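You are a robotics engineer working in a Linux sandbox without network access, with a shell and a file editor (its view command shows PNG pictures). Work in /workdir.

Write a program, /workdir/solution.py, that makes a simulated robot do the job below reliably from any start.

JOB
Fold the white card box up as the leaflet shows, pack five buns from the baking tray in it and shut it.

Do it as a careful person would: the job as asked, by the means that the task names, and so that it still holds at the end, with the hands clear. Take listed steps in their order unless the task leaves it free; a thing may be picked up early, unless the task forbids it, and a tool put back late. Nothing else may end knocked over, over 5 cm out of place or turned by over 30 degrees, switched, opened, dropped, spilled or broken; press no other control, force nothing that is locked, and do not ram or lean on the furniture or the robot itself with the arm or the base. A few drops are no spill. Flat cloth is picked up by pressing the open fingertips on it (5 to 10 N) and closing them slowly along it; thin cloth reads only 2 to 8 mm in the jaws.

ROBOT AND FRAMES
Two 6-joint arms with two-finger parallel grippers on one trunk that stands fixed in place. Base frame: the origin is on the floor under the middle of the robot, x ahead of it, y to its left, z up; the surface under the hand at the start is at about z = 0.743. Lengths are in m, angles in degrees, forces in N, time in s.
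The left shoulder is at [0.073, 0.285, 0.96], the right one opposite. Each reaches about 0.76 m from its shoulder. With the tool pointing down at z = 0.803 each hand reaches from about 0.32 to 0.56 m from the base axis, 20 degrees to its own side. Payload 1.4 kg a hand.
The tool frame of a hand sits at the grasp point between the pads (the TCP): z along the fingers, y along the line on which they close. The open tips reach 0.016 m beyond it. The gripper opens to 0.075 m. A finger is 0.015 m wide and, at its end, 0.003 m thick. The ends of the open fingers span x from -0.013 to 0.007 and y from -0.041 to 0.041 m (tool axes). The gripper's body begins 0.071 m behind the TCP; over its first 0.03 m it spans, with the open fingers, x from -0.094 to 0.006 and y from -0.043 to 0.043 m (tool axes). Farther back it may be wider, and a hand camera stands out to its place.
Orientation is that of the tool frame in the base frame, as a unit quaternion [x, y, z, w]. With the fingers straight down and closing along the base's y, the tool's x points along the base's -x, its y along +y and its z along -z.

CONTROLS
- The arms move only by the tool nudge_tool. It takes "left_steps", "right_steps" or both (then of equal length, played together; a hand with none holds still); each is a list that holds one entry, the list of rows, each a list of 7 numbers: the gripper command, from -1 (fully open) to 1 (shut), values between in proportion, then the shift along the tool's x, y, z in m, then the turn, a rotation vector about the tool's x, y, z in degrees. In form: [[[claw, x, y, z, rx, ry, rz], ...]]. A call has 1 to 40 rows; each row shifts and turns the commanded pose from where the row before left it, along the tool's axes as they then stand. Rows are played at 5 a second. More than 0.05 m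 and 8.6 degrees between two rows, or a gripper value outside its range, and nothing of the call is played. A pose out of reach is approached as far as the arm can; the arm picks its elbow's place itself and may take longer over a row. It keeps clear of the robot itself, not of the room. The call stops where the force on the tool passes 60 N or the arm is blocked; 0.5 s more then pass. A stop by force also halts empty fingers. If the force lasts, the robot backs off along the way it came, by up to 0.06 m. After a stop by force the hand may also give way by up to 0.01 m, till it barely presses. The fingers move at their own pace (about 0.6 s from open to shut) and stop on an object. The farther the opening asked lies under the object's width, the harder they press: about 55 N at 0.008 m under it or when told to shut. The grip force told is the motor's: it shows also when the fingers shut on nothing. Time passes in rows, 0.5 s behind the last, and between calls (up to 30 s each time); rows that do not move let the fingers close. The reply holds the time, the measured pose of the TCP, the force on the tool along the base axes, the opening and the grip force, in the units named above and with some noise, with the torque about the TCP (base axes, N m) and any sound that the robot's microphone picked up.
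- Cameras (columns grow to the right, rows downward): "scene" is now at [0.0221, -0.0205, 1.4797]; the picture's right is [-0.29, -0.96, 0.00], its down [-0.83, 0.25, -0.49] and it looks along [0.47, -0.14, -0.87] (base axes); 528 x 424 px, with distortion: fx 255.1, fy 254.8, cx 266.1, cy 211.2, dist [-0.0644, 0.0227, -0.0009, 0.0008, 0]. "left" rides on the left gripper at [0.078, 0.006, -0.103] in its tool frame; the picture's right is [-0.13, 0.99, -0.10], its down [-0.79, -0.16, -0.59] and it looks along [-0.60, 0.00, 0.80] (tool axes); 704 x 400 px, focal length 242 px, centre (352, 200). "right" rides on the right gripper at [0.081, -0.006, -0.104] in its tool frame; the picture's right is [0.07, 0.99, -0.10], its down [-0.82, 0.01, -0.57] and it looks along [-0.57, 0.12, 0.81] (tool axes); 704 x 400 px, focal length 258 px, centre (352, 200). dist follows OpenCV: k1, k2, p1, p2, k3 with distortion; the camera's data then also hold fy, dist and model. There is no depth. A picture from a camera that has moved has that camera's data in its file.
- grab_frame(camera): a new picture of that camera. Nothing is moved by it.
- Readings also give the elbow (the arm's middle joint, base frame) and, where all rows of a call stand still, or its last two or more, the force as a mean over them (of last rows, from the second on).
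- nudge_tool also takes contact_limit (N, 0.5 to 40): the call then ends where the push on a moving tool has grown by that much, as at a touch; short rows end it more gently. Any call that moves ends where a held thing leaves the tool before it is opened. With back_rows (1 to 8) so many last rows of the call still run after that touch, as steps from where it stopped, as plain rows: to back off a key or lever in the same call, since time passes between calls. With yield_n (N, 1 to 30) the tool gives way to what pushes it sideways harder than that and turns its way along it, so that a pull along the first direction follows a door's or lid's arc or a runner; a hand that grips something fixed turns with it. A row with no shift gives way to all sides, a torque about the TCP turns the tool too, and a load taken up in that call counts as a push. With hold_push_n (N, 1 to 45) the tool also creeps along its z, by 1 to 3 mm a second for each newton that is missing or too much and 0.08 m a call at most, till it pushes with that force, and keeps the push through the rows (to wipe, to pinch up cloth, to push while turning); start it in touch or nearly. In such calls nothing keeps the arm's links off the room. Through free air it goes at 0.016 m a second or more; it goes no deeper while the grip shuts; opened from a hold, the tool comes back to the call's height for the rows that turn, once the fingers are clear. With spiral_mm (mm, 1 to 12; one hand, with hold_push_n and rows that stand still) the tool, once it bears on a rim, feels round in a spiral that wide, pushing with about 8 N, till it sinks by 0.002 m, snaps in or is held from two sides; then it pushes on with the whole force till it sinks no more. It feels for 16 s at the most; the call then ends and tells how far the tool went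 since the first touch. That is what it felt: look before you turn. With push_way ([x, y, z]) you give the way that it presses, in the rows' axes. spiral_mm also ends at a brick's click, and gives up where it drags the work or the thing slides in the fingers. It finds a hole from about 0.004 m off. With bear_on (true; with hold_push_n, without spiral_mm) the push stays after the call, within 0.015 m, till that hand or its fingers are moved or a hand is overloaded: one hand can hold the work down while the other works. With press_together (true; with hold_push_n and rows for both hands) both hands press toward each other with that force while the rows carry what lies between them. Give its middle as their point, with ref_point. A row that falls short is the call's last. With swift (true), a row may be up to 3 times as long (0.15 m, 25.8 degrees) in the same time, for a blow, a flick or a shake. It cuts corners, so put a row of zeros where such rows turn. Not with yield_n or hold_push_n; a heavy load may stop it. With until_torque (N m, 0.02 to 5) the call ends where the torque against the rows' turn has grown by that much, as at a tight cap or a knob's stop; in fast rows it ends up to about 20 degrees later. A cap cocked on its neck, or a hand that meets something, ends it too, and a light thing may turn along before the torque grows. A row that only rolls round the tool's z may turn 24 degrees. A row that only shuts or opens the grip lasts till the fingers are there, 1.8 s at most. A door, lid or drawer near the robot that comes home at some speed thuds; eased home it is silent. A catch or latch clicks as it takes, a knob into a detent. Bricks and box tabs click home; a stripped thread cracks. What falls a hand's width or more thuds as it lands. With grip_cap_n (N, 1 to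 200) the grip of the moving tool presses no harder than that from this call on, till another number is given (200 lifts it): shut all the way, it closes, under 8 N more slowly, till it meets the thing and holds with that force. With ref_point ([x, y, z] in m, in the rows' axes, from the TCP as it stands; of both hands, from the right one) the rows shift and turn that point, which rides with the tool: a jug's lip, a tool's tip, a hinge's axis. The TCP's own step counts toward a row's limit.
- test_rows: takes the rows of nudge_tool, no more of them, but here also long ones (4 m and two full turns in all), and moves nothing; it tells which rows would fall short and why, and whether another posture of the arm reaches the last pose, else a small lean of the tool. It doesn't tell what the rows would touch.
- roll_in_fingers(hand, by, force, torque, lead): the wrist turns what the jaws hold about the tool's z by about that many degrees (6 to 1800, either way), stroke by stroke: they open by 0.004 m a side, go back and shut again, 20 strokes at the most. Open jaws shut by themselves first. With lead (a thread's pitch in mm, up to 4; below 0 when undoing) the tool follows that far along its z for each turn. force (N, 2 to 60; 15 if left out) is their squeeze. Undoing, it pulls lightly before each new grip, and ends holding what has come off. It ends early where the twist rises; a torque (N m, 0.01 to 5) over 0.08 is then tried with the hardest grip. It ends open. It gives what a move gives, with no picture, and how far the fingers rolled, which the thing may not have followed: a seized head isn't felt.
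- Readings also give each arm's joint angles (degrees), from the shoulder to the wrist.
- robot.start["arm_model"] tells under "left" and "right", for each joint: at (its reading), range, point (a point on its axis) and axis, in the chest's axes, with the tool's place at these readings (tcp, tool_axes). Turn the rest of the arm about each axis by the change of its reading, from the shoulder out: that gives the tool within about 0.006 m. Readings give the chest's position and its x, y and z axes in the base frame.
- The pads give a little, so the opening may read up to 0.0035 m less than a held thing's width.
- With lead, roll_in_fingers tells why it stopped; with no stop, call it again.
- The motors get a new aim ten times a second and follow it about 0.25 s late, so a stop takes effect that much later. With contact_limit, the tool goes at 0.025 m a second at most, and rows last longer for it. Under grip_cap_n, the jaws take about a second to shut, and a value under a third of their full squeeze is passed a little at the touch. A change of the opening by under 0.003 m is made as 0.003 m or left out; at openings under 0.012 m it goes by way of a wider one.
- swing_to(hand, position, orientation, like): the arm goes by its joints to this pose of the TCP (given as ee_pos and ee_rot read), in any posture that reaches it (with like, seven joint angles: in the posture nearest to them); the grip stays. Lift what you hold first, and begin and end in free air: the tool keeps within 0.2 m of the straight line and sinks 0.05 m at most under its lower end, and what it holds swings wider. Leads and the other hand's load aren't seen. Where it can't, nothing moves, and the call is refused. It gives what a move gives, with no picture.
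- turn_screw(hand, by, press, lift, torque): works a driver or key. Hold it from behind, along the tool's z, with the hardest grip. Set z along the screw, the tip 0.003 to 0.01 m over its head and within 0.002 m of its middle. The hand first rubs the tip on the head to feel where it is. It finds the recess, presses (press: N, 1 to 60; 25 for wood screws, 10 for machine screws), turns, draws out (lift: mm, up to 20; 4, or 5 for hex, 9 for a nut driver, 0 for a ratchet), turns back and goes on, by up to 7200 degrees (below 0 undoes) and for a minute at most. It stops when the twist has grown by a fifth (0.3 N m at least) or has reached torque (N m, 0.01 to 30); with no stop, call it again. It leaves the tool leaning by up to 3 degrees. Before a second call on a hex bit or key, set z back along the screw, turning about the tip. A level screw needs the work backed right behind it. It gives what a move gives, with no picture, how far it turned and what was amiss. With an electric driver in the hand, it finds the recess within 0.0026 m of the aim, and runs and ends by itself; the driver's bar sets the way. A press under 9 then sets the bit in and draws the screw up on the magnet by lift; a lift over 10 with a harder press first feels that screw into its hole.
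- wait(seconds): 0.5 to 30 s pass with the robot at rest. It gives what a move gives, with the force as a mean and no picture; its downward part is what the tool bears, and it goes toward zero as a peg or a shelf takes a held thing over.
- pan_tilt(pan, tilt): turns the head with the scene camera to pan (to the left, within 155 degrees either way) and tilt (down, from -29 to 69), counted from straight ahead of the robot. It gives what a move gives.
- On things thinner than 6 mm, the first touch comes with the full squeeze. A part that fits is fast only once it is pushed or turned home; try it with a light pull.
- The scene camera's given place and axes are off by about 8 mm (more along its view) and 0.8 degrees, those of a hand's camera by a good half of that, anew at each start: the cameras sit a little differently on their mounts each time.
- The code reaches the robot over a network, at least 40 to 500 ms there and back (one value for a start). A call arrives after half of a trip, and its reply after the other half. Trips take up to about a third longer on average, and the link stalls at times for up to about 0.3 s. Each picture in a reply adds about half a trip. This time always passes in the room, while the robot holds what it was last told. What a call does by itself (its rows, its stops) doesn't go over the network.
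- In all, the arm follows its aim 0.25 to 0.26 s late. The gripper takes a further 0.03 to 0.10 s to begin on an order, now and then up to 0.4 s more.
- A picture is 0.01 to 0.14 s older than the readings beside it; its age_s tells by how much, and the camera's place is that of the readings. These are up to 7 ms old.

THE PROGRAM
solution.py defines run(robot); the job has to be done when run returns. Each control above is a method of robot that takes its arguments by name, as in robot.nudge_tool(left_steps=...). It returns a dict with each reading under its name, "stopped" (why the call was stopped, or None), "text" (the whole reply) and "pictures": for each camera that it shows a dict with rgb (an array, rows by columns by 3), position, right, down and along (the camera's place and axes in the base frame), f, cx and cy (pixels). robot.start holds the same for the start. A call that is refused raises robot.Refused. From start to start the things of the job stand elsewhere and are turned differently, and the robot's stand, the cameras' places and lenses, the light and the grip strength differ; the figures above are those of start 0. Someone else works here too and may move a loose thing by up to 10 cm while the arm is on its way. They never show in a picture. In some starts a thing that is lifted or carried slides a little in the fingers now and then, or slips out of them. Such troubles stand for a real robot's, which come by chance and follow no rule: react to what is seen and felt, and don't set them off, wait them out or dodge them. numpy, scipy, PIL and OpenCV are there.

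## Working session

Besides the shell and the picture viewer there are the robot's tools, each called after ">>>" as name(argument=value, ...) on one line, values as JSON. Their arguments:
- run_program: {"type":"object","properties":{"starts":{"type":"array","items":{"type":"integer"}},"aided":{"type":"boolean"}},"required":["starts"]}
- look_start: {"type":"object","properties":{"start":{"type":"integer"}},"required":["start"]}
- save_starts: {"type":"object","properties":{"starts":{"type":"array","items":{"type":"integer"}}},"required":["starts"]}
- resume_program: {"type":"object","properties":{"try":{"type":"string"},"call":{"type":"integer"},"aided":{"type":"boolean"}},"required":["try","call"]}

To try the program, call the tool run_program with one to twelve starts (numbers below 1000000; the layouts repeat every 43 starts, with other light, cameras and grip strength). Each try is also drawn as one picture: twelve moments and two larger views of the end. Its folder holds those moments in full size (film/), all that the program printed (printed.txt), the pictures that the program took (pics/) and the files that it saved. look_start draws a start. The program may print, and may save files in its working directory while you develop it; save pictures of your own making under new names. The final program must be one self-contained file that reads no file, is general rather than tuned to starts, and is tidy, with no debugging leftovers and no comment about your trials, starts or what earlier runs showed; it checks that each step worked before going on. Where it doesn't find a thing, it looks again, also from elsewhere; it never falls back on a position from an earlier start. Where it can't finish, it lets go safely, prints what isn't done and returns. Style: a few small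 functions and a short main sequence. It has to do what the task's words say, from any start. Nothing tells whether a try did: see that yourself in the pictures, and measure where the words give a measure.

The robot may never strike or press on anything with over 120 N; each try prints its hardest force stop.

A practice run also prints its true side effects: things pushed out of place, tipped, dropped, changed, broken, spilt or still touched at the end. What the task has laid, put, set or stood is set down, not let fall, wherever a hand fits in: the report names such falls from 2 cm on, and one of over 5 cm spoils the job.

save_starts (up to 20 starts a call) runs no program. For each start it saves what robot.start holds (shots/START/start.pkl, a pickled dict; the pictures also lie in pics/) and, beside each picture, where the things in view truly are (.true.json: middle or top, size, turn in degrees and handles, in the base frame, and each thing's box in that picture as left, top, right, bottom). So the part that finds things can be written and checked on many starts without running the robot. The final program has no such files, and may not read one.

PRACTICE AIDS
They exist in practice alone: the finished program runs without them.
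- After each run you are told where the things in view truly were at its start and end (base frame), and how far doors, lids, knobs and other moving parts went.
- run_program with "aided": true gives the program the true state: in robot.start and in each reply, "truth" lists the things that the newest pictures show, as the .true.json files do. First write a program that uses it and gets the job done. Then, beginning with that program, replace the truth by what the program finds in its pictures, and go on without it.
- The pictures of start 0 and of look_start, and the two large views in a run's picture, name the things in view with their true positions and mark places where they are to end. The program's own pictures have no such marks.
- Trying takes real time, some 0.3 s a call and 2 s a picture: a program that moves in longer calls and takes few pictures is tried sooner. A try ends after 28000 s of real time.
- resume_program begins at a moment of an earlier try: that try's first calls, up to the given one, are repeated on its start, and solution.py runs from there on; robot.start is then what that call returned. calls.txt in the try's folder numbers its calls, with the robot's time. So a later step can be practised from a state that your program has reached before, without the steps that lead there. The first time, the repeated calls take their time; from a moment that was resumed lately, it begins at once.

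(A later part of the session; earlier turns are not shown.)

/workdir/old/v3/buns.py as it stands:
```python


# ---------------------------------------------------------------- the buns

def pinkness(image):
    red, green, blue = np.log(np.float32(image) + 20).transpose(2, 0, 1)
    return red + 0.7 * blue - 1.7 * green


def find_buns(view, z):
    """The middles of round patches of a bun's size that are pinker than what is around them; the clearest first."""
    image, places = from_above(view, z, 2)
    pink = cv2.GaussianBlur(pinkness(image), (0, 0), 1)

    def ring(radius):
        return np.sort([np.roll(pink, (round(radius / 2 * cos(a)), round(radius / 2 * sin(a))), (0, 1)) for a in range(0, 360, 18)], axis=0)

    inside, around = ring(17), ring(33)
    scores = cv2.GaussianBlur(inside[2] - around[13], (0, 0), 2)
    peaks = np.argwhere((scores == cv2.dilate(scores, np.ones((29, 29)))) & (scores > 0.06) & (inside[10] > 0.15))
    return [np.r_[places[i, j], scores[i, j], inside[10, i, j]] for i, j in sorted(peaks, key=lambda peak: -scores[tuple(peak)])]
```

```bash
cd /workdir && cat core.py
```

```text
import itertools
import math
import re
from contextlib import suppress

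import cv2
import numpy as np
from numpy.linalg import inv, norm
from scipy.ndimage import binary_opening, distance_transform_edt, label
from scipy.optimize import least_squares
from scipy.spatial.transform import Rotation

# ---------------------------------------------------------------- frames (4 x 4, mm, degrees)

X, Y, Z = 0, 1, 2


def sin(angle):
    return math.sin(math.radians(angle))


def cos(angle):
    return math.cos(math.radians(angle))


def shift(x=0.0, y=0.0, z=0.0):
    frame = np.eye(4)
    frame[:3, 3] = x, y, z
    return frame


def turn(axis, angle):
    frame = np.eye(4)
    i, j = (axis + 1) % 3, (axis + 2) % 3
    c, s = cos(angle), sin(angle)
    frame[i, i], frame[i, j], frame[j, i], frame[j, j] = c, -s, s, c
    return frame


def twist(frame):
    """A frame as six numbers: its shift and its rotation vector."""
    return np.r_[frame[:3, 3], Rotation.from_matrix(frame[:3, :3]).as_rotvec(degrees=True)]


def untwist(six):
    frame = shift(*six[:3])
    frame[:3, :3] = Rotation.from_rotvec(six[3:6], degrees=True).as_matrix()
    return frame


def carry(frame, points):
    return np.asarray(points, float) @ frame[:3, :3].T + frame[:3, 3]


# ---------------------------------------------------------------- the box

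def mirrored(half):
    return half + [(-x, y) for x, y in half[::-1]]


def flipped(outline):
    return [(-x, y) for x, y in outline[::-1]]


FRONT_EAR = [(47.3, 0), (47.3, 38.5), (36.5, 59.2), (2.5, 59.2), (2.5, 0)]
BACK_EAR = [(47.3, 0), (47.3, 36.5), (36.5, 56.2), (2.5, 56.2), (2.5, 0)]
WING = [(175.3, 0), (159.3, 40.7), (51, 40.7), (23.3, 26.5), (9, 13), (5.4, 0)]
SIDE = mirrored([(93.2, 0), (93.2, 49.5)])

# Panel: parent, place of its crease on the parent (x, y, heading), outline.
# A panel's x runs along its crease, its y away from the crease, its z out of its inner face.
PANELS = {
    "base": (None, (0, 0, 0), mirrored([(91.5, -96.5), (91.5, 96.5)])),
    "left side": ("base", (-91.5, 0, 90), SIDE),
    "right side": ("base", (91.5, 0, -90), SIDE),
    "left front ear": ("left side", (-93.2, 0, 90), FRONT_EAR),
    "right front ear": ("right side", (93.2, 0, -90), flipped(FRONT_EAR)),
    "left back ear": ("left side", (93.2, 0, -90), flipped(BACK_EAR)),
    "right back ear": ("right side", (-93.2, 0, 90), BACK_EAR),
    "front wall": ("base", (0, -96.5, 180), mirrored([(93, 0), (93, 49)])),
    "wall top": ("front wall", (0, 49, 0), mirrored([(88, 0), (88, 6.7)])),
    "inner wall": ("wall top", (0, 6.7, 0), mirrored([(88, 0), (86, 45.7), (69, 45.7), (67, 48.7), (35, 48.7), (33, 45.7)])),
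    "back wall": ("base", (0, 96.5, 0), mirrored([(91, 0), (91, 49.8)])),
    "lid": ("back wall", (0, 49.8, 0), mirrored([(87, 0), (87, 182.3)])),
    "left lid wing": ("lid", (-87, 0, 90), WING),
    "right lid wing": ("lid", (87, 0, -90), flipped(WING)),
    "lid flap": ("lid", (0, 182.3, 0), mirrored([(81, 0), (70, 40.4)])),
}


class Box:
    """Where the box is (the middle of its base) and how far each crease is folded."""

    def __init__(self, pose):
        self.pose = pose
        self.angles = dict.fromkeys(PANELS, 0.0)

    def crease(self, name):
        parent, (x, y, heading), _ = PANELS[name]
        return (self.panel(parent) if parent else self.pose) @ shift(x, y) @ turn(Z, heading)

    def panel(self, name):
        return self.crease(name) @ turn(X, self.angles[name])

    def corners(self, name):
        return carry(self.panel(name), np.pad(PANELS[name][2], ((0, 0), (0, 1))))

    def level(self, height):
        return self.pose[Z, 3] + height

    def is_at(self, pose, within):
        off = twist(inv(self.pose) @ pose)
        return norm(off[:2]) < within and abs(off[5]) < within / 3


def carried_by(name):
    return [name] + [other for child in PANELS if PANELS[child][0] == name for other in carried_by(child)]


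def depth(name):
    return max(y for _, y in PANELS[name][2])


# ---------------------------------------------------------------- the arms

OPEN = 75
TOOL = shift(z=16) @ turn(Y, 180)  # the TCP in a hand's frame, which lies between the tips, z up the fingers
STIFFNESS = np.radians([80e3, 80e3, 80e3, 10e3, 10e3, 10e3]) * np.pi / 180
FRICTION = np.array([0.13, 0.25, 0.25, 0.2, 0.2, 0.2])  # degrees by which each joint trails its aim
UPPER_ARM, FOREARM, ELBOW_CRANK = 264.0, 252.3, 13.8
HAND = [(0, 45, 0), (0, -45, 0), (0, 62, 95), (0, -62, 95), (-100, 0, 120), (95, 0, 95)]


class Failed(Exception):
    pass


class Arm:
    def __init__(self, robot, side):
        model = robot.start["arm_model"][side]
        self.robot, self.side, self.reply = robot, side, robot.start
        self.foot = shift(*1000 * np.add(model["point"][0], robot.start["chest position"])[:2], 1000 * robot.start["chest position"][2])
        self.limits = np.delete(model["range"], 2, axis=0)
        self.offsets = self.usual = self.lag = np.zeros(6)
        self.bracket = self.drift = np.eye(4)
        self.sent, self.width, self.clicked = self.reading(), self.opening(), False
        self.forget()

    def forget(self):
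        self.queue, self.aim, self.load = [], self.pose(), np.zeros((3, 4))

    def fail(self, why):
        self.forget()
        raise Failed(f"the {self.side} arm {why}")

    def opening(self):
        return 1000 * self.reply[self.side + "_gripper_width"]

    def reading(self):
        tcp = shift(*np.multiply(1000, self.reply[self.side + "_ee_pos"]))
        tcp[:3, :3] = Rotation.from_quat(self.reply[self.side + "_ee_rot"]).as_matrix()
        return self.drift @ tcp @ inv(TOOL)

    def pose(self):
        return self.forward(self.joints(self.reading()) + self.offsets)

    def correct(self, play):
        self.offsets = self.usual + play
        self.aim, self.sent = self.pose(), self.forward(self.joints(self.reading()) + self.lag)

    def rebase(self, move):
        self.foot, self.drift, self.sent, self.aim = move @ self.foot, move @ self.drift, move @ self.sent, move @ self.aim

    def forward(self, q):
        elbow = self.foot @ turn(Z, -q[0]) @ shift(20) @ turn(Y, q[1]) @ shift(z=UPPER_ARM)
        wrist = elbow @ turn(Y, q[2] - ELBOW_CRANK) @ shift(z=FOREARM) @ turn(Y, q[3] + ELBOW_CRANK - 180)
        return wrist @ shift(z=-74) @ turn(X, q[4] - 90) @ turn(Z, q[5]) @ shift(-44, 0, -182.7)

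    def joints(self, pose):
        wrist = inv(self.foot) @ pose @ shift(44, 0, 182.7)
        swing = -math.degrees(math.atan2(wrist[Y, 3], wrist[X, 3]))
        wrist = turn(Z, swing) @ wrist
        pitch = math.atan2(wrist[X, Z], wrist[Z, Z])
        out, up = wrist[X, 3] + 74 * math.sin(pitch) - 20, wrist[Z, 3] + 74 * math.cos(pitch)
        bend = math.acos(np.clip((out ** 2 + up ** 2 - UPPER_ARM ** 2 - FOREARM ** 2) / (2 * UPPER_ARM * FOREARM), -1, 1))
        rise = math.atan2(out, up) - math.atan2(FOREARM * math.sin(bend), UPPER_ARM + FOREARM * math.cos(bend))
        q = np.degrees([rise, bend, pitch - rise - bend, -math.asin(wrist[Y, Z]), math.atan2(wrist[Y, X], wrist[Y, Y])])
        return np.r_[swing, q + [0, ELBOW_CRANK, 180 - ELBOW_CRANK, 90, 0]]

    def levers(self, q):
        """How a degree of each joint changes the hand's frame."""
        return np.array([self.forward(q + nudge) - self.forward(q - nudge) for nudge in np.eye(6) / 2])[:, :3]

    def needed_push(self, most):
        """The force that would bring the hand to its aim against what now holds it back."""
        levers = self.levers(self.joints(self.aim))[..., 3]
        push = self.load[:, 3] + np.linalg.solve(levers.T / STIFFNESS @ levers + np.eye(3), (self.aim - self.pose())[:3, 3])
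        return push / max(1, norm(push) / most)

    def ease(self, poses):
        """Degrees by which the joints stay clear of their ends, and of a stretched elbow, over these poses."""
        q = np.array([self.joints(pose) - self.offsets for pose in poses])
        return min((q - self.limits[:, 0]).min(), (self.limits[:, 1] - q).min(), (q[:, 2].min() - 35) / 2)

    def handiest(self, poses, ways, plenty=8):
        """The first of these turns of the hand in which it takes all the poses with ease."""
        return max(ways, key=lambda way: min(plenty, self.ease([pose @ way for pose in poses]), *(4 + self.room(pose @ way) / 4 for pose in poses)))

    def room(self, pose):
        """How far the hand keeps from the robot's body, in mm."""
        parts = carry(inv(self.drift) @ pose, HAND)
        return np.maximum(parts[:, X] - 170, parts[:, Z] - 890).min()

    def command(self, q, load):
        """Where to aim the soft joints so that they overcome their friction and exert a load.
        Where that aim would lie in the robot's body, the push is slanted a little outward."""
        levers = self.levers(q)
        for slant in np.linspace(0, 0.2, 11):
            beyond = np.tensordot(levers, load - np.outer([slant, 0, 0], load[Z])) / STIFFNESS
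            pose = self.forward(q - self.offsets + self.lag + beyond / max(1, norm(beyond @ levers[..., 3]) / 165))
            if self.room(pose) > 0:
                break
        return pose

    def to(self, pose=None, width=None, push=(0, 0, 0), at=(0, 0, 0), step=30, rows=1):
        """Queue a straight move, at whose end the hand exerts the force `push` at its point `at`."""
        start, before = self.aim, self.load
        self.aim, self.load = start if pose is None else pose, np.outer(push, [*at, 1])
        self.width = self.width if width is None else width
        way = twist(inv(start) @ self.aim)
        rows = math.ceil(max(rows, norm(way[:3]) / step, norm(way[3:]) / 8, norm(push - before[:, 3]) / 7))
        q = self.joints(start)
        for part in np.arange(1, rows + 1) / rows:
            goal = start @ untwist(way * part)
            if self.ease([goal]) < -3:
                self.fail("can't reach its work")
            self.lag, q = np.clip(self.lag + self.joints(goal) - q, -FRICTION, FRICTION), self.joints(goal)
            self.queue.append((self.command(q, before + part * (self.load - before)), self.width))
        return self

    def over(self, pose, level):
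        """A pose raised to the height `level`, and leaned about the tips as far as the arm needs it."""
        heading, raised = turn(Z, -self.joints(pose)[0]), shift(z=max(0, level - pose[Z, 3])) @ pose
        axis = pose[:3, :3].T @ heading[:3, Y]
        return raised @ self.handiest([raised], [untwist([0, 0, 0, *-lean * axis]) for lean in range(0, 45, 4)], 3)

    def travel(self, pose, level, width=OPEN):
        """Queue a move to a pose by way of the height `level`."""
        if self.aim[Z, 3] < level:
            self.to(self.over(self.aim, level))
        here, there = self.joints(self.aim), self.joints(self.over(pose, level))
        for q in np.linspace(here, there, 2 + int(max(norm(there - here) / 8, norm((pose - self.aim)[:2, 3]) / 45)))[1:]:
            self.to(self.forward(q), width, step=48)
        return self.to(pose)

    def go(self, grip=200):
        """Play what is queued, squeezing with at most `grip` N."""
        while self.queue:
            rows, sent = [], self.sent
            while len(rows) < min(40, len(self.queue)):
                pose, width = self.queue[len(rows)]
                way = twist(inv(sent @ TOOL) @ pose @ TOOL)
                parts = math.ceil(max(1, norm(way[:3]) / 49, norm(way[3:]) / 8.5))
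                sent = sent @ TOOL @ untwist(way / parts) @ inv(TOOL)
                if parts > 1:
                    self.queue.insert(len(rows), (sent, width))
                rows.append(np.r_[np.clip(1 - 2 * width / OPEN, -1, 1), way[:3] / parts / 1000, way[3:] / parts].tolist())
            if self.side + " hand would fall short" in self.robot.test_rows(**{self.side + "_steps": [rows]}):
                self.fail("has no room for its work")
            self.reply, self.sent = self.robot.nudge_tool(**{self.side + "_steps": [rows]}, grip_cap_n=grip), sent
            self.clicked |= "click" in self.reply["text"]
            if self.reply["stopped"]:
                self.other.reply = self.reply
                self.sent, self.other.sent = self.reading(), self.other.reading()
                if "left the tool" not in self.reply["stopped"]:
                    self.fail("was stopped on its way")
                rows = rows[:int(re.search(r"row (\d+)", self.reply["stopped"])[1])]
            del self.queue[:len(rows)]
```

```bash
cd /workdir && cat see.py
```

```text
# ---------------------------------------------------------------- seeing

FINGER = [(x, y, z) for z, xs, ys in ((-3, (-9, 8), (35, 43)), (35, (-9, 36), (35, 56)), (90, (-14, 80), (35, 76))) for x in xs for y in ys]
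GRIPPER = [FINGER, np.multiply(FINGER, [1, -1, 1]), [(x, y, z) for x in (-14, 95) for y in (-76, 76) for z in (80, 125)]]
TABLE = 742
PLAY = (0.15, 0.2, 0.25, 0.4, 0.5, 0.3)  # degrees by which the joints' offsets change from pose to pose
SLACK = np.array([0.5, 0.4, 0.6, 3, 3, 3])  # and how large they may be
SLOTS = [[(x, -92.4), (x + 35.5, -92.4), (x + 35.5, -88.3), (x, -88.3)] for x in (-68.5, 33)]


def unit(vectors):
    return vectors / (norm(vectors, axis=-1, keepdims=True) + 1e-9)


def pick(image, pixels):
    return cv2.remap(image, np.float32(pixels), None, cv2.INTER_LINEAR)


def marks_on(name):
    """Points on a panel's edges as rows of x, y, the edge's direction, and whether it is a crease."""
    hinges = [(x, y, -sin(heading), cos(heading)) for parent, (x, y, heading), _ in PANELS.values() if parent == name]
    rows = []
    for loop in [PANELS[name][2]] + ([slot[::-1] for slot in SLOTS] if name == "base" else []):
        for a, b in zip(np.array(loop, float), np.roll(loop, -1, axis=0)):
            way = (b - a) / norm(b - a)
            for point in a + np.arange(3, norm(b - a) - 2, 4)[:, None] * way:
                if all(abs((point[0] - x) * dx + (point[1] - y) * dy) > 0.01 for x, y, dx, dy in hinges):
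                    rows.append([*point, *way, name != "base" and point[1] == 0])
    return np.array(rows)


MARKS = {name: marks_on(name) for name in PANELS}


def edges_of(box, eye, names=PANELS):
    """The marks on the faces that look at the eye: places, directions (card on the left), and crease flags."""
    parts = []
    for name in names:
        frame, marks = box.panel(name), MARKS[name]
        face = np.sign(frame[:3, Z] @ (eye - frame[:3, 3]))
        parts.append(np.c_[frame[:3, 3] + marks[:, :2] @ frame[:3, :2].T + 1.5 * face * frame[:3, Z],
                           face * marks[:, 2:4] @ frame[:3, :2].T, marks[:, 4] * (1 if abs(box.angles[name]) < 12 and name not in ("wall top", "inner wall") else 2)])
    parts = np.concatenate(parts)
    return parts[:, :3], parts[:, 3:6], parts[:, 6]


def first_hit(box, eye, points):
    """How far behind (+) or before (-) each point its line of sight first meets the box, in mm."""
    nearest = np.full(len(points), np.inf)
    for name, (_, _, outline) in PANELS.items():
        to_panel = inv(box.panel(name))
        start, rays = carry(to_panel, eye), (points - eye) @ to_panel[:3, :3].T
        part = (1.5 * np.sign(start[Z]) - start[Z]) / (rays[:, Z] + 1e-9)
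        hull = cv2.convexHull(np.float32(outline))[:, 0]
        normals = (np.roll(hull, -1, axis=0) - hull) @ [[0, -1], [1, 0]]
        within = ((start + part[:, None] * rays)[:, :2] @ normals.T < (hull * normals).sum(1)).all(1) & (part > 0)
        nearest[within] = np.minimum(nearest, part)[within]
    return (nearest - 1) * norm(points - eye, axis=1)


class View:
    def __init__(self, picture, arm=None):
        self.arm, self.rgb, self.play = arm, np.asarray(picture["rgb"]), np.zeros(6)
        self.soft = cv2.GaussianBlur(np.float32(self.rgb), (0, 0), 0.9) + 15
        self.hazy = cv2.GaussianBlur(self.soft.mean(2), (0, 0), 1.4)
        self.lens = np.array([[picture["f"], 0, picture["cx"] - 0.5], [0, picture.get("fy", picture["f"]), picture["cy"] - 0.5], [0, 0, 1]])
        self.dist = np.array(picture.get("dist", [0] * 5), float)
        self.mount = shift(*np.multiply(1000, picture["position"]))
        self.mount[:3, :3] = Rotation.from_matrix(np.transpose([picture[axis] for axis in ("right", "down", "along")])).as_matrix()
        self.clear = np.ones(self.rgb.shape[:2], np.float32)
        if arm:
            self.mount, self.q = arm.bracket @ inv(arm.reading()) @ arm.drift @ self.mount, arm.joints(arm.reading())
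            for part in GRIPPER:
                self.hide(self.pixels(part, self.mount))
            other = carry(arm.other.pose(), np.concatenate([[(0, 0, 0), (45, -40, 220), (45, 40, 220)], GRIPPER[2]]))
            if carry(inv(self.camera()), other)[:, Z].min() > -40:
                self.hide(self.pixels(other))

    def hide(self, pixels):
        cv2.fillConvexPoly(self.clear, cv2.convexHull(np.int32(pixels)), 0)

    def camera(self):
        return self.arm.forward(self.q + self.arm.usual + self.play) @ self.mount if self.arm else self.mount

    def pixels(self, points, camera=None):
        seen = carry(inv(self.camera() if camera is None else camera), points)
        x, y = np.clip(seen[:, :2] / np.maximum(seen[:, 2:], 1), -4, 4).T
        (k1, k2, p1, p2, k3), r2 = self.dist, x * x + y * y
        gain = 1 + r2 * (k1 + r2 * (k2 + r2 * k3)) + 2 * p1 * y + 2 * p2 * x
        return np.c_[x * gain + p2 * r2, y * gain + p1 * r2, np.ones(len(x))] @ self.lens[:2].T

    def on_level(self, pixels, z):
        camera = self.camera()
        flat = cv2.undistortPoints(np.float64(pixels).reshape(-1, 1, 2), self.lens, self.dist)[:, 0]
        rays = np.c_[flat, np.ones(len(flat))] @ camera[:3, :3].T
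        return camera[:3, 3] + rays * (z - camera[Z, 3]) / rays[:, 2:]

    def marks(self, box, names=PANELS, camera=None):
        """Each mark's pixel, outward direction, kind (0 edge on card, 1 crease, 2 none, 3 outline), and whether it is in sight."""
        camera = self.camera() if camera is None else camera
        eye = camera[:3, 3]
        points, ways, kinds = edges_of(box, eye, names)
        pixels = self.pixels(points, camera)
        across = unit((self.pixels(points + ways, camera) - pixels) @ [[0, 1], [-1, 0]])
        kinds[(kinds == 0) & np.isinf(first_hit(box, eye, points + 6 * unit(np.cross(ways, eye - points))))] = 3
        return pixels, across, np.int32(kinds), (first_hit(box, eye, points) > -4) & (kinds != 2) & (pick(self.clear, pixels[None])[0] > 0.99)

    def cardness(self, box):
        """How near each pixel comes to the colour that the box has in this picture."""
        spots = np.concatenate([carry(box.panel(name), np.pad(0.6 * marks[:, :2] + 0.4 * marks[:, :2].mean(0), ((0, 0), (0, 1)))) for name, marks in MARKS.items()])
        spots = self.pixels(spots)[None]
        colours = np.r_[pick(self.soft, spots)[pick(self.clear, spots) > 0.99], [[200, 200, 200]]]
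        shade = np.log(self.soft / np.float32(np.median(colours[colours.min(1) >= np.median(colours.min(1))], axis=0)))
        dimming = shade.mean(2)
        return np.exp(-16 * ((shade - dimming[..., None]) ** 2).sum(2)) * np.clip(5 * (dimming + 1.1), 0, 1)

    def profiles(self, box, steps, names=PANELS):
        """Across each mark in sight, how much the picture looks like that edge at each step (pixels)."""
        pixels, across, kinds, in_sight = self.marks(box, names)
        sample = lambda image, off: pick(image, pixels[:, None] + across[:, None] * (steps + off)[:, None])
        grooved, outermost = kinds[:, None] == 1, kinds[:, None] == 3
        strength = np.where(grooved, sample(self.hazy, 5) + sample(self.hazy, -5) - 2 * sample(self.hazy, 0), norm(sample(self.soft, 1) - sample(self.soft, -1), axis=-1))
        peaks = (strength > np.roll(strength, 1, axis=1)) & (strength >= np.roll(strength, -1, axis=1)) & (abs(steps) < steps[-1])
        peaks &= in_sight[:, None] & (sample(self.clear, -4) * sample(self.clear, 4) > 0.99)
        likely = np.where(grooved, sample(self.card, 0), sample(self.card, -3) * (1 - 0.7 * outermost * sample(self.card, 3)))
        return pixels, across, in_sight, peaks * likely * strength / (sample(self.hazy, 0) + 1)


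def slopes_of(view, box, place, state, names):
    """How each mark's pixel moves with each number of the state."""
    eye, moves = view.camera()[:3, 3], []
    for nudge in np.eye(len(state) + 1)[:, :-1]:
        place(state + 0.01 * nudge)
        moves.append(view.pixels(edges_of(box, eye, names)[0]))
    return 100 * (np.array(moves[:-1]) - moves[-1])


def fit_roughly(view, box, place, state, names):
    """Search widely for the state that has card inside the box's outline and none outside."""
    dice, spread = np.random.default_rng(0), 2.0
    for blur in (14, 10, 7, 5, 4, 3):
        place(state)
        pixels, across, kinds, in_sight = view.marks(box, names)
        used = np.flatnonzero(in_sight & (kinds == 3))[::2]
        if len(used) < 10:
            break
        tries = spread * dice.normal(size=(3000, len(state))) * dice.random((3000, 1)) ** 0.5
        spots = pixels[used] + np.tensordot(tries, slopes_of(view, box, place, state, names)[:, used], 1)
        card, reach = cv2.GaussianBlur(view.card, (0, 0), blur / 1.5), blur * across[used]
        scores = ((pick(card, spots - reach) - pick(card, spots + reach)) * pick(view.clear, spots + reach)).sum(1) - 0.3 * ((state + tries) ** 2).sum(1)
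        state, spread = state + tries[scores.argmax()], 0.65 * spread
    return state


def fit(views, box, place, state, names):
    """Refine the state till the box's edges lie on those in the views. Returns the share of them that were found."""
    for slack in (0.5, 0.3, 0.15, 0.05, 0, 0):
        rows, errors, count, steps = [], [], 0, np.linspace(-1, 1, 61) * (4 + 30 * slack)
        for view in views:
            place(state)
            _, across, in_sight, likeness = view.profiles(box, steps, names)
            slopes = (slopes_of(view, box, place, state, names) * across).sum(2).T
            likeness = likeness * np.exp(-(steps / (2 * slack * norm(slopes, axis=1, keepdims=True) + 3)) ** 4)
            found = likeness.max(1) > 0.07 + 0.15 * slack
            rows.append(slopes[found])
            errors.append(steps[likeness.argmax(1)][found])
            count += in_sight.sum()
        rows, errors, change = np.concatenate(rows), np.concatenate(errors), 0 * state
        for scale in np.geomspace(1 + 15 * slack, 0.7 + 3 * slack, 8):
            weights = 0.25 / (scale ** 2 + (errors - rows @ change) ** 2)
            change = np.linalg.solve(rows.T * weights @ rows + np.eye(len(state)), rows.T * weights @ errors - state)
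        state = state + change
    place(state)
    return (abs(errors - rows @ change) < 1.5).sum() / max(count, 60)


def true_up_bracket(arm, views):
    """Shift the hand camera so that the open fingertips lie where it sees them, dark in all the views."""
    tips, view, seen = np.array([[-5.2, -39, 0], [-5.2, 39, 0]]), views[0], []
    brightest = np.max([view.rgb for view in views], axis=(0, 3))
    for tip, behind in zip(view.pixels(tips, view.mount), view.pixels(tips + [3, 0, 10], view.mount)):
        ahead = (tip - behind) / norm(tip - behind)
        patch = cv2.resize(cv2.getRectSubPix(brightest, (71, 71), tuple(tip)), None, fx=4, fy=4, interpolation=cv2.INTER_CUBIC)
        dark = np.uint8(patch < np.percentile(patch, [8, 55]).mean())
        blobs = cv2.connectedComponents(cv2.morphologyEx(dark, cv2.MORPH_OPEN, cv2.getStructuringElement(cv2.MORPH_ELLIPSE, (15, 15))))[1]
        finger = (np.argwhere(blobs == 1 + np.bincount(blobs[-1], minlength=2)[1:].argmax())[:, ::-1] + 0.5) / 4 - 35.5 + tip
        reach = finger @ ahead
        end = finger[reach > reach.max() - 2].mean(0)
        seen.append(end + ahead * (reach.max() - end @ ahead))
    move = shift(*least_squares(lambda by: (view.pixels(tips, shift(*by) @ view.mount) - seen).ravel(), np.zeros(3)).x)
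    arm.bracket = move @ arm.bracket
    for view in views:
        view.mount = move @ view.mount


def glance(arm):
    arm.view = View(arm.robot.grab_frame(camera=arm.side)["pictures"][arm.side], arm)
    return arm.view


def views_from(arm, spots):
    """A view from each of the spots for which the arm has room."""
    for spot in spots:
        with suppress(Failed):
            arm.travel(spot, spot[Z, 3]).to().go()
            yield glance(arm)


def match(views, box, moved, rise=0, slack=(0,) * 6, loose=(), names=PANELS):
    """Fit the box's pose, the angles of the loose creases and the arm's joint offsets to the views.
    `moved`, `rise` and `slack` tell how far off the box's place, its height and the offsets may be."""
    arm, pose, angles = views[0].arm, box.pose, dict(box.angles)
    usual, plays = arm.usual if arm else 0, np.concatenate([view.play / PLAY for view in views])
    doubt = np.r_[moved, moved, rise, min(moved / 3, 3), slack, PLAY * len(views), [4] * len(loose)]

    def place(state):
        numbers = state * doubt
        box.pose = pose @ shift(*numbers[:3]) @ turn(Z, numbers[3])
        box.angles.update({name: angles[name] + more for name, more in zip(loose, numbers[10 + len(plays):])})
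        if arm:
            arm.usual = usual + numbers[4:10]
            for view, play in zip(views, numbers[10:10 + len(plays)].reshape(-1, 6)):
                view.play = play

    state = np.r_[np.zeros(10), plays, np.zeros(len(loose))]
    for view in views:
        view.card = view.cardness(box)
    if moved > 3 and len(views) == 1:
        state = fit_roughly(views[0], box, place, state, names)
    return fit(views, box, place, state, names)


def support(views, box, name, angle, expected):
    """How well the views, and what is expected, bear out that a crease stands at this angle."""
    box.angles[name], total = angle, -min(2, ((angle - expected) / 20) ** 2)
    cut = np.concatenate([MARKS[part][:, 4] for part in carried_by(name)]) == 0
    for view in views:
        _, _, in_sight, likeness = view.profiles(box, np.linspace(-2.5, 2.5, 11), carried_by(name))
        total += (np.minimum(likeness.max(1), 0.2) - 0.06)[in_sight & cut].sum()
    return total


def locate(view, box, loose=()):
    """Find the box in a view by its steady panels, near where it was or else farther off."""
    before, steady = box.pose, [name for name in PANELS if not any(name in carried_by(other) for other in loose)]
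    for moved in (6, 20, 45):
        view.share = match([view], box, moved, names=steady)
        if view.share > 0.5:
            return True
        box.pose, view.play = before, np.zeros(6)
    return False


def read_angles(views, box, loose):
    for name in loose:
        expected = box.angles[name]
        box.angles[name] = max(range(-2, 102, 2), key=lambda angle: support(views, box, name, angle, expected))
    return match(views, box, 2, loose=loose)


def viewpoints(arm, box, loose):
    """Poses near the hand's own from which it sees the box, and how the loose creases stand; the best first, and well apart."""
    def worth(pose):
        camera = pose @ arm.view.mount
        pixels, across, kinds, in_sight = arm.view.marks(box, camera=camera)
        ways = edges_of(box, camera[:3, 3])[1][in_sight & (kinds == 3), :2]
        worth = math.log(1 + np.linalg.eigvalsh(ways.T @ ways)[0]) - norm((pose - arm.aim)[:3, 3]) / 250
        for name, more in itertools.product(loose, (-16, 16)):
            box.angles[name] += more
            moves = ((arm.view.pixels(edges_of(box, camera[:3, 3])[0], camera) - pixels) * across).sum(1)
            box.angles[name] -= more
            worth += 0.6 * math.log(4 + (np.minimum(moves ** 2, 144) * np.where(kinds == 3, 1, 0.3))[in_sight].sum())
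        return worth

    raised = shift(z=max(0, box.level(95) - arm.aim[Z, 3])) @ arm.aim
    poses = [shift(x, y) @ raised for x in (-120, -60, 0, 60) for y in (-140, -70, 0, 70, 140)]
    poses = sorted((pose for pose in poses if arm.ease([pose]) > 3 and 240 < pose[X, 3] < max(500, raised[X, 3] + 1)), key=worth)
    while poses:
        yield poses[-1]
        poses = [pose for pose in poses if abs(pose - poses[-1])[:2, 3].min() > 1]


def look(arm, box, loose=()):
    """Bring the box's pose up to date and, from two places, the angles of the loose creases."""
    views = []
    for view in views_from(arm, viewpoints(arm, box, loose)):
        if locate(view, box, loose):
            views.append(view)
        if len(views) > bool(loose):
            share = read_angles(views, box, loose)
            arm.correct(view.play / 2)
            return share
    raise Failed("the box is not to be seen")


def approach(arm, box, pose, level=80, width=OPEN, grip=200):
    """Go to a pose close to the box, follow if that has moved, and take out what is left of the errors."""
    spot = inv(box.pose) @ pose
    for _ in range(3):
        arm.travel(box.pose @ spot, box.level(level), width).to().go(grip)
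        before = box.pose
        if locate(glance(arm), box):
            arm.correct(arm.view.play)
        if box.is_at(before, 12):
            return arm.view.share
    raise Failed("the box does not stay in its place")


def from_above(view, z, pitch=4):
    """The picture laid onto a level, and the place of each of its pixels."""
    places = np.stack(np.meshgrid(np.arange(0, 900, pitch), np.arange(-640, 880, pitch), [z], indexing="ij"), -1)[:, :, 0]
    pixels = np.float32(view.pixels(places.reshape(-1, 3))).reshape(*places.shape[:2], 2)
    return cv2.remap(view.rgb, pixels, None, cv2.INTER_LINEAR), places


def find_blank(view, box):
    image, places = from_above(view, TABLE)
    white = np.minimum(np.float32(image.min(2)) / (image.max(2) + np.float32(40)), 0.62)
    guesses = []
    for heading in range(-60, 61, 3):
        blank, shape = Box(turn(Z, heading)), np.zeros((201, 201), np.float32)
        for name in PANELS:
            cv2.fillPoly(shape, [np.int32(blank.corners(name)[:, 1::-1] / 4 + 100.5)], 1)
        rim = cv2.dilate(shape, np.ones((9, 9))) - shape
        scores = cv2.filter2D(white, -1, shape / shape.sum() - rim / rim.sum())
        guesses.append((scores.max(), heading, *places[np.unravel_index(scores.argmax(), scores.shape)]))
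    _, heading, *place = max(guesses)
    box.pose = shift(*place) @ turn(Z, heading)
    return match([view], box, 3, 3)


def calibrate(arm, box, spots):
    """Learn the arm's joint offsets, and the box's pose by that arm, from several views."""
    views, arm.usual = [], np.zeros(6)
    for spot in spots:
        arm.travel(arm.over(shift(*box.pose[:3, 3]) @ spot, 0), box.level(110)).to().go()
        views.append(glance(arm))
    true_up_bracket(arm, views)
    for count, view in enumerate(views, 1):
        match([view], box, 20 / count, 8 / count, SLACK / count)
        share = match(views[:count], box, 15, 6, SLACK)
    arm.correct(0)
    return share


class Table:
    """What the head camera tells of the table: how far it reaches and where it is bare."""

    def __init__(self, robot):
        robot.pan_tilt(pan=8, tilt=58)
        self.robot, self.drift = robot, np.eye(4)

    def view(self):
        view = View(self.robot.grab_frame(camera="scene")["pictures"]["scene"])
        view.mount = self.drift @ view.mount
        return view

    def chart(self, view, box):
        """Note how deep each place lies in other things, and how far beyond the edge."""
        image, places = from_above(view, box.level(0))
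        self.origin, tint = places[0, 0], np.log(cv2.GaussianBlur(np.float32(image), (0, 0), 1) + 50)
        tint -= 0.85 * tint.mean(2, keepdims=True)
        under = np.zeros(image.shape[:2], np.uint8)
        for name in PANELS:
            cv2.fillPoly(under, [np.int32((box.corners(name) - self.origin)[:, 1::-1] / 4)], 1)
        away = distance_transform_edt(1 - under, 4)
        wood = np.median(tint[(away > 8) & (away < 50) & (places[..., X] > box.pose[X, 3] - 40)], axis=0)
        contrast = norm(np.median(tint[away == 0], axis=0) - wood)
        even = norm(np.concatenate(np.gradient(tint, axis=(0, 1)), 2), axis=2) < 0.12 * contrast
        unlike = norm(tint - wood, axis=2) / contrast
        parts, _ = label(binary_opening(even & (unlike < 0.8), iterations=2))
        bare = np.isin(parts, 1 + np.flatnonzero(np.bincount(parts[(away < 40) & (unlike < 0.3)])[1:] > 150))
        top = cv2.fillConvexPoly(0 * under, cv2.convexHull(np.argwhere(bare)[:, ::-1]), 1)
        things = binary_opening((top > 0) & ~bare & (away > 10), iterations=6)
        self.beyond = np.float32(distance_transform_edt(1 - top, 4))
        self.within = np.float32(np.maximum(0, 16 - distance_transform_edt(~things, 4)) + distance_transform_edt(things, 4))

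    def station(self, box, x, y, heading, swing, footing, reach=700):
        """The pose nearest to this one, turned by `swing` at most, in which the box is clear of other things,
        on the table for `footing` mm to each side, and within `reach` of the right shoulder."""
        whole = carry(inv(box.pose), edges_of(box, box.pose[:3, 3])[0])
        low, feet = whole[whole[:, Z] < 45], [(x, y, 0) for x in (-footing, footing) for y in (-100, 200)]

        def pose(off):
            return shift(x + off[0], y + off[1], box.level(0)) @ turn(Z, heading + off[2])

        def cost(off):
            on = lambda chart, points: pick(chart, (carry(inv(self.drift) @ pose(off), points) - self.origin)[None, :, 1::-1] / 4).max()
            return norm(np.divide(off, (30, 40, 6))) ** 2 + on(self.within, low) + on(self.beyond, feet) + max(0, norm(pose(off)[:2, 3] - (60, -300)) - reach)

        return pose(min(itertools.product(range(-60, 91, 6), range(-80, 81, 8), range(-swing, swing + 1, 3)), key=cost))
```

```bash
cd /workdir && cat fold.py buns.py
```

```text
# ---------------------------------------------------------------- folding

def park(arm):
    side = np.sign(arm.foot[Y, 3])
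    arm.travel(shift(250, 500 * side, 960) @ turn(Z, 40 * side), TABLE + 100).to().go()
    arm.correct(0)


def leans(*angles, rolls=(0, 180)):
    """Turns of the hand about its closing line, either way round, that keep the camera high."""
    ways = [turn(Y, angle) @ turn(Z, roll) for angle in angles for roll in rolls]
    return [way for way in ways if way[Z, X] < sin(26)]


def stance(spot, tilt, width):
    """The hand with one tip planted on a spot, tilted about that tip."""
    return spot @ turn(X, tilt) @ shift(0, width / 2)


def lever(arm, box, name, along, way, goal, dip):
    """One stroke: plant a tip inside the crease, catch the panel's edge with the other finger and tilt.
    Returns about how far the panel went."""
    start, flat = box.angles[name], box.angles[name] < 8
    length = depth(name) + 2 * (name == "front wall") * depth("wall top")
    inside = min((67 if flat else 64) - length * cos(max(0, start - 5)), 32 if name == "inner wall" else depth(name) - 3)
    shut = 40 if start < 20 else max(2 + inside * sin(goal) / sin(goal - 32), inside * cos(32) + depth(name) * cos(goal - 32))
    stages = [(-dip, 52, 11), (0, 52, 17), (8, 52, 17), (16, 52, 15), (24, 52, 10)] if flat else [(0, shut, 8), (14, shut, 8), (24, shut, 8)]

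    def hand(tilt, width):
        return stance(box.crease(name) @ shift(along, -inside, 1.5), tilt, width) @ way

    def move(tilt, width, claw, press=44 if flat else 38, inward=0.17, rows=3):
        push = box.crease(name)[:3, :3] @ [0, -inward * press, -press]
        return arm.to(hand(tilt, width), claw, push, (0, -way[Y, Y] * width / 2, 0), rows=rows)

    tilt = stages[0][0]
    approach(arm, box, shift(z=25) @ hand(tilt, OPEN))
    arm.to(shift(z=10) @ hand(tilt, OPEN)).to(hand(tilt, OPEN), step=4)
    move(tilt, OPEN, OPEN, inward=0).go()
    for tilt, claw, grip in stages + [(32, shut, 8)] * 2:
        move(tilt, min(67, arm.opening()), claw).go(grip)
    width = arm.opening()
    move(tilt, width, shut, rows=8)
    for part in (0.25, 0.5, 0.75, 1):
        opened = width + (OPEN - width) * min(1, 1.5 * part)
        move(tilt * (1 - 0.8 * part), opened, opened, 22, 0, 1)
    arm.to().to(shift(z=15) @ arm.aim).to().go(grip)
    return 42 if flat else 32 + math.degrees(math.acos(np.clip((width - inside * cos(32)) / length, -0.35, 1)))


def crease(arm, box, name, along, goal, enough):
    """Lever a panel up toward `goal` degrees, stroke by stroke, till it springs back no further than `enough`."""
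    dips, station = itertools.cycle((4.5, 6.5, 3)), box.pose
    for stroke in range(10):
        if box.angles[name] > enough - 2 * max(0, stroke - 3):
            return
        if not box.is_at(station, 35):
            raise Failed("the box has strayed")
        spot = box.crease(name) @ shift(along, -25, 1.5)
        poses = [stance(spot, -5, OPEN), stance(spot, 0, OPEN) @ shift(z=80), stance(spot, 32, OPEN), stance(spot, 32, 20)]
        way = arm.handiest(poses, [way @ turn(Y, -5) @ shift(-15) for way in leans(0, 10, -10, 20, -20)], 4)
        box.angles[name] = 0.57 * lever(arm, box, name, along, way, goal, next(dips))
        look(arm, box, [name])
    raise Failed(f"the {name} would not fold")


def draw(arm, box, goal):
    """Feel down for the flat box and draw it to the goal under the fingertips."""
    arm.travel(shift(z=-65) @ arm.over(shift(*carry(box.pose, [0, 50, 80])), 0), box.level(80), 0).go(30)
    for _ in range(4):
        arm.to(shift(z=arm.pose()[Z, 3] - arm.aim[Z, 3] - 5) @ arm.aim, push=(0, 0, -10), step=4).go(30)
    way = (goal - box.pose)[:2, 3]
    arm.to(arm.over(shift(*way) @ arm.aim, 0), push=(*5 * unit(way), -12), step=10).to(shift(z=20) @ arm.aim).go(30)


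def slide(arm, box, goal):
    """Take the box by a raised side and slide it to the goal."""
    if box.is_at(goal, 15):
        return
    holds = [inv(box.pose) @ box.panel(name) @ shift(along, 32) @ turn(X, -90) @ turn(X, (90 - box.angles[name]) / 2) @ way
             for way in leans(0, 15, -15) for along in (0, 45, -45) for name in ("left side", "right side") if box.angles[name] > 55]
    hold = arm.handiest([box.pose, goal, shift(z=50) @ box.pose, shift(z=50) @ goal], holds)
    arm.travel(box.pose @ hold, box.level(80), 30).to(width=0, rows=4).go(30)
    start, way = box.pose, twist(inv(box.pose) @ goal)
    for part in np.linspace(0, 1, 5):
        arm.to(start @ untwist(way * part) @ shift(z=1) @ hold, step=15)
    arm.to().to(width=30, rows=3).to(arm.aim @ shift(z=45)).to(width=OPEN, rows=2).go(30)
    box.pose = goal
    look(arm, box)
    if not box.is_at(goal, 30):
        raise Failed("the box did not come along")


def pin(arm, box, spots, press=15):
    """Hold the box down with both tips, at the first of these spots that comes easily."""
    spot = box.pose @ arm.handiest([box.pose, shift(z=70) @ box.pose], spots)
    arm.travel(shift(z=14) @ spot, box.level(70), 0).to(spot, step=4).to(push=(0, 0, -press)).go(30)


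def fold_ear(arm, box, name, peak, enough=68):
    """Take an ear by its faces and roll it in about its crease, well past square."""
    side, up = PANELS[name][0], np.sign(PANELS[name][2][1][0])

    def hold(angle, stand=85):
        posed = Box(box.pose)
        posed.angles.update({side: stand, name: angle})
        spot = carry(posed.panel(name), [33 * up, 40, 0])
        posed.angles[side] = np.interp(angle, (10, 50), (90 if "right" in side else 85, 85))
        return shift(*spot - posed.panel(name)[:3, 3]) @ posed.panel(name) @ turn(Y, 90 * up)

    def farthest(way):
        return next((angle - 5 for angle in range(int(start), peak, 5) if arm.ease([hold(angle) @ way]) < 2), peak)

    for _ in range(5):
        if box.angles[name] > enough:
            return
        start, stand = box.angles[name], box.angles[side]
        way = max(turn(Z, 90), turn(Z, -90), key=farthest)
        end = farthest(way)
        arm.travel(hold(start, stand) @ way, box.level(75), 34).to(width=0, rows=5).go(40)
        for angle in [*np.linspace(start, end, 20), *[end] * 18, *np.linspace(end, 0.6 * end, 8)]:
            arm.to(hold(angle) @ way)
        arm.to(hold(angle, stand + 3) @ way).to(width=25, rows=3).to(shift(z=40) @ arm.aim).go(40)
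        box.angles[name] = angle
        look(arm, box, [name])
    raise Failed(f"the {name} would not fold")


def roll_front(arm, box):
    """Raise the front wall with the outer finger, turn the inner wall down over the ears with the other,
    and press its tabs home with the body of the hand."""
    def hand(y, z, tilt, width, lean=22):
        return stance(box.pose @ shift(55, y - 96.5, z), tilt, width) @ turn(Y, -lean) @ turn(Z, 180)

    sweep = [(-57 * cos(a) + 20 * cos(max(a, 55)) - 2, 57 * sin(a) - 20 * sin(max(a, 55)), max(35, a - 40), OPEN) for a in np.linspace(box.angles["front wall"] - 3, 86, 6)]
    sweep += [(3, 37, 46, OPEN), (3, 37, 46, OPEN), (-3, 38, 46, 58), (-4, 38, 42, 45), (-5, 38, 26, 39), (-5, 42, 8, 34)]
    approach(arm, box, hand(*sweep[0]) @ shift(0, 10, 55), 110)
    arm.to(hand(*sweep[0]) @ shift(0, 8)).go()
    for step in sweep:
        arm.to(hand(*step), step[3], arm.needed_push(20), rows=3).go(40)
    for z, width, press in (42, 32, 6), (40, 32, 12), (35, 32, 18), (30, 32, 24), (25, 32, 28), (20, 28, 24):
        arm.to(hand(-5, z, 0, width), width, (0, 2, -press), rows=4).go(40)
    for width, press, grip in (22, 20, 30), (15, 30, 30), (0, 42, 8), (0, 47, 5), (0, 47, 12), (0, 47, 4):
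        arm.to(hand(-2, 10, 0, max(width, 10), 27), width, (0, 0, -press), (94, 0, 87), rows=5).go(grip)
    arm.to().to(width=25, rows=3).to(shift(z=60) @ arm.aim).go(8)


def lid_at(box, angle):
    """The lid's frame when the back wall and the lid are folded by `angle` together."""
    return box.crease("back wall") @ turn(X, min(angle, 90)) @ shift(0, depth("back wall")) @ turn(X, max(0, angle - 90))


def raise_back(arm, box, peak=94):
    """Lift the lid by its flap, so that the back wall's crease gives."""
    def hold(angle):
        return lid_at(box, angle) @ shift(0, depth("lid")) @ turn(X, box.angles["lid flap"] - angle / 10) @ shift(0, 20) @ turn(X, -90)

    way = arm.handiest([shift(z=40) @ hold(0) @ shift(z=35), hold(0), hold(peak)], [turn(Y, -lean) for lean in (15, 25, 35)])
    arm.travel(hold(0) @ shift(z=35) @ way, box.level(80), 26).to(hold(0) @ way, step=10).to(width=0, rows=5).go(30)
    for angle in [*np.linspace(0, peak, 9)[1:], peak, peak, *np.linspace(peak, 52, 4)]:
        arm.to(hold(angle) @ way, push=arm.needed_push(6), rows=3).go(30)
    arm.to().to(width=26, rows=3).to(hold(angle) @ shift(z=40) @ way).to(width=OPEN, rows=2).go(30)
    box.angles.update({"back wall": 32, "lid": 8})


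def behind_lid(box, angle):
    """The open hand with one tip on the lid's back; the other comes to lie behind the back wall."""
    spot = carry(inv(box.pose) @ lid_at(box, angle), [0, np.interp(angle, (25, 70, 85, 95, 110, 140), (175, 162, 162, 95, 95, 68)), np.interp(angle, (25, 70), (-17, -2))])
    return stance(box.pose @ shift(*spot), np.interp(angle, (25, 85, 135, 162, 180), (-20, -42, -42, -30, -20)), OPEN + 6) @ turn(Y, -25)


def swing_lid(arm, box, start, end, most=8):
    for angle in np.linspace(start, end, 2 + int(abs(end - start) / 7))[1:]:
        arm.to(behind_lid(box, angle), OPEN, arm.needed_push(most), (0, -OPEN / 2, 0), rows=2).go()


def shut(arm, helper, box):
    """Push the lid over against the helper's tips, which then tuck the flap in."""
    def front(y, z):
        return box.pose @ shift(0, y, z) @ turn(X, 45) @ turn(Y, -10)

    def on_flap(angle, flap):
        _, y, z = carry(inv(box.pose) @ lid_at(box, angle) @ shift(0, depth("lid")) @ turn(X, flap), [0, 27, -2])
        return front(y + np.interp(flap, (45, 80), (-2, 5)), max(z, 54))

    helper.travel(front(-110, 38), box.level(90), 0).to(front(-100, 38)).go(30)
    arm.travel(behind_lid(box, 22) @ shift(0, 25), box.level(200)).go(30)
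    swing_lid(arm, box, 22, 156)
    helper.to(front(-130, 50)).to(front(-130, 120)).to(on_flap(156, 30)).go(30)
    for angle, flap in [*np.linspace((156, 35), (156, 102), 13), *np.linspace((156, 102), (174, 102), 10), *np.linspace((174, 95), (174, 65), 5)]:
        helper.to(on_flap(angle, flap), push=helper.needed_push(9)).go(30)
        arm.to(behind_lid(box, angle), OPEN, arm.needed_push(9), (0, OPEN / 2, 0)).go()
    helper.to(front(-125, 90)).go(30)
    swing_lid(arm, box, 174, 184, 20)
    swing_lid(arm, box, 184, 184, 20)
    arm.to(shift(z=60) @ arm.aim, step=5).go()


# ---------------------------------------------------------------- the buns

SEATS = [(37, 55), (-37, 55), (0, 5), (37, -45), (-37, -45)]
GENTLE = 3.5  # N
TIPS = 8  # height of the fingertips on a bun


def find_buns(view, box):
    """The middles of round patches of a bun's size that are pinker than what is around them; the clearest first."""
    image, places = from_above(view, box.level(15), 2)
    red, green, blue = np.log(np.float32(image) + 20).transpose(2, 0, 1)
    pink = cv2.GaussianBlur(red + 0.7 * blue - 1.7 * green, (0, 0), 1)

    def ring(radius):
        return np.sort([np.roll(pink, (round(radius / 2 * cos(a)), round(radius / 2 * sin(a))), (0, 1)) for a in range(0, 360, 18)], axis=0)

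    inside, around = ring(17), ring(33)
    scores = cv2.GaussianBlur(inside[2] - around[13], (0, 0), 2) * (places[..., X] < 780) * (places[..., Y] < box.pose[Y, 3] + 170)
    peaks = np.argwhere((scores == cv2.dilate(scores, np.ones((29, 29)))) & (scores > 0.07) & (inside[10] > 0.15))
    return [places[i, j] for i, j in sorted(peaks, key=lambda peak: -scores[tuple(peak)])][:len(SEATS)]


def beyond_walls(box, points):
    return abs(carry(inv(box.pose), points)[..., :2]).max(-1) - 91


def hand_on(arm, box, place, width, others, yaws, lean, rise):
    """The pose on a bun in this place that is within reach, keeps the fingers clear of the walls
    and the other buns, and leans about as much as asked."""
    parts = [(x, side * (width / 2 + 3 + 0.36 * z), z) for side in (-1, 1) for z in (0, 20, 45) for x in (-9, 8 + 0.8 * z)]

    def pose(way):
        return shift(*place[:2], box.level(TIPS)) @ turn(Z, way[0]) @ turn(Y, -way[1]) @ shift(-2)

    def worth(way):
        fingers = carry(pose(way), parts)
        gaps = [6, (np.sign(beyond_walls(box, place)) * beyond_walls(box, fingers)).min(), *(norm(fingers - bun, axis=1).min() - 27 for bun in others)]
        reach = min(3, arm.ease([pose(way), shift(z=rise) @ pose(way)]), arm.room(pose(way)) / 3)
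        return min(gaps) + 4 * reach - abs(way[1] - lean) / 6 - abs(arm.joints(pose(way))[5]) / 60

    return pose(max(itertools.product(yaws, range(0, 41, 4)), key=worth))


def take_bun(arm, box, bun, lean):
    """Close the fingers gently on the bun that is nearest to this place."""
    others = []
    for _ in range(4):
        hold = hand_on(arm, box, bun, 68, others, range(-180, 180, 10), lean, 65)
        arm.travel(shift(z=60) @ hold, box.level(110)).to().go()
        buns = sorted(find_buns(glance(arm), box), key=lambda other: norm(other - bun))
        if not buns:
            raise Failed("a bun is not where it was")
        settled = norm(buns[0] - bun) < 6 and (others or not buns[1:])
        bun, others = buns[0], buns[1:]
        if settled:
            break
    hold = shift(*(bun - carry(hold, [2, 0, 0]))[:2]) @ hold
    arm.to(shift(z=40) @ hold, 68, rows=3).to(hold, step=8).to(rows=2).to(width=0, rows=12).go(GENTLE)
    return hold


def move_bun(arm, box, bun, seat, seated):
    inside = beyond_walls(box, bun) < 0
    hold, rise = take_bun(arm, box, bun, 4 if inside else 20), 35 if inside else 62
    lean, heading = math.degrees(math.asin(hold[Z, X])), twist(box.pose)[5]
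    down = hand_on(arm, box, carry(box.pose, [*seat, 15]), 62, seated, (heading + 90, heading - 90), lean, rise)
    down = inv(box.pose) @ shift(z=25 * abs(down[Z, X] - hold[Z, X])) @ down
    arm.to(shift(z=12) @ hold, step=4).go(GENTLE)
    if 35 < arm.opening() < 62:
        arm.to(shift(z=rise) @ hold, step=12)
        approach(arm, box, shift(z=rise) @ box.pose @ down, TIPS + rise, 0, GENTLE)
        if arm.opening() > 25:
            arm.to(shift(z=rise) @ box.pose @ down, rows=2).to(box.pose @ down, step=7).to(rows=2).go(GENTLE)
    arm.to(width=max(55, arm.opening() + 10), rows=4).to(arm.aim @ shift(z=30), step=8).to(shift(z=35) @ arm.aim).go(GENTLE)
```

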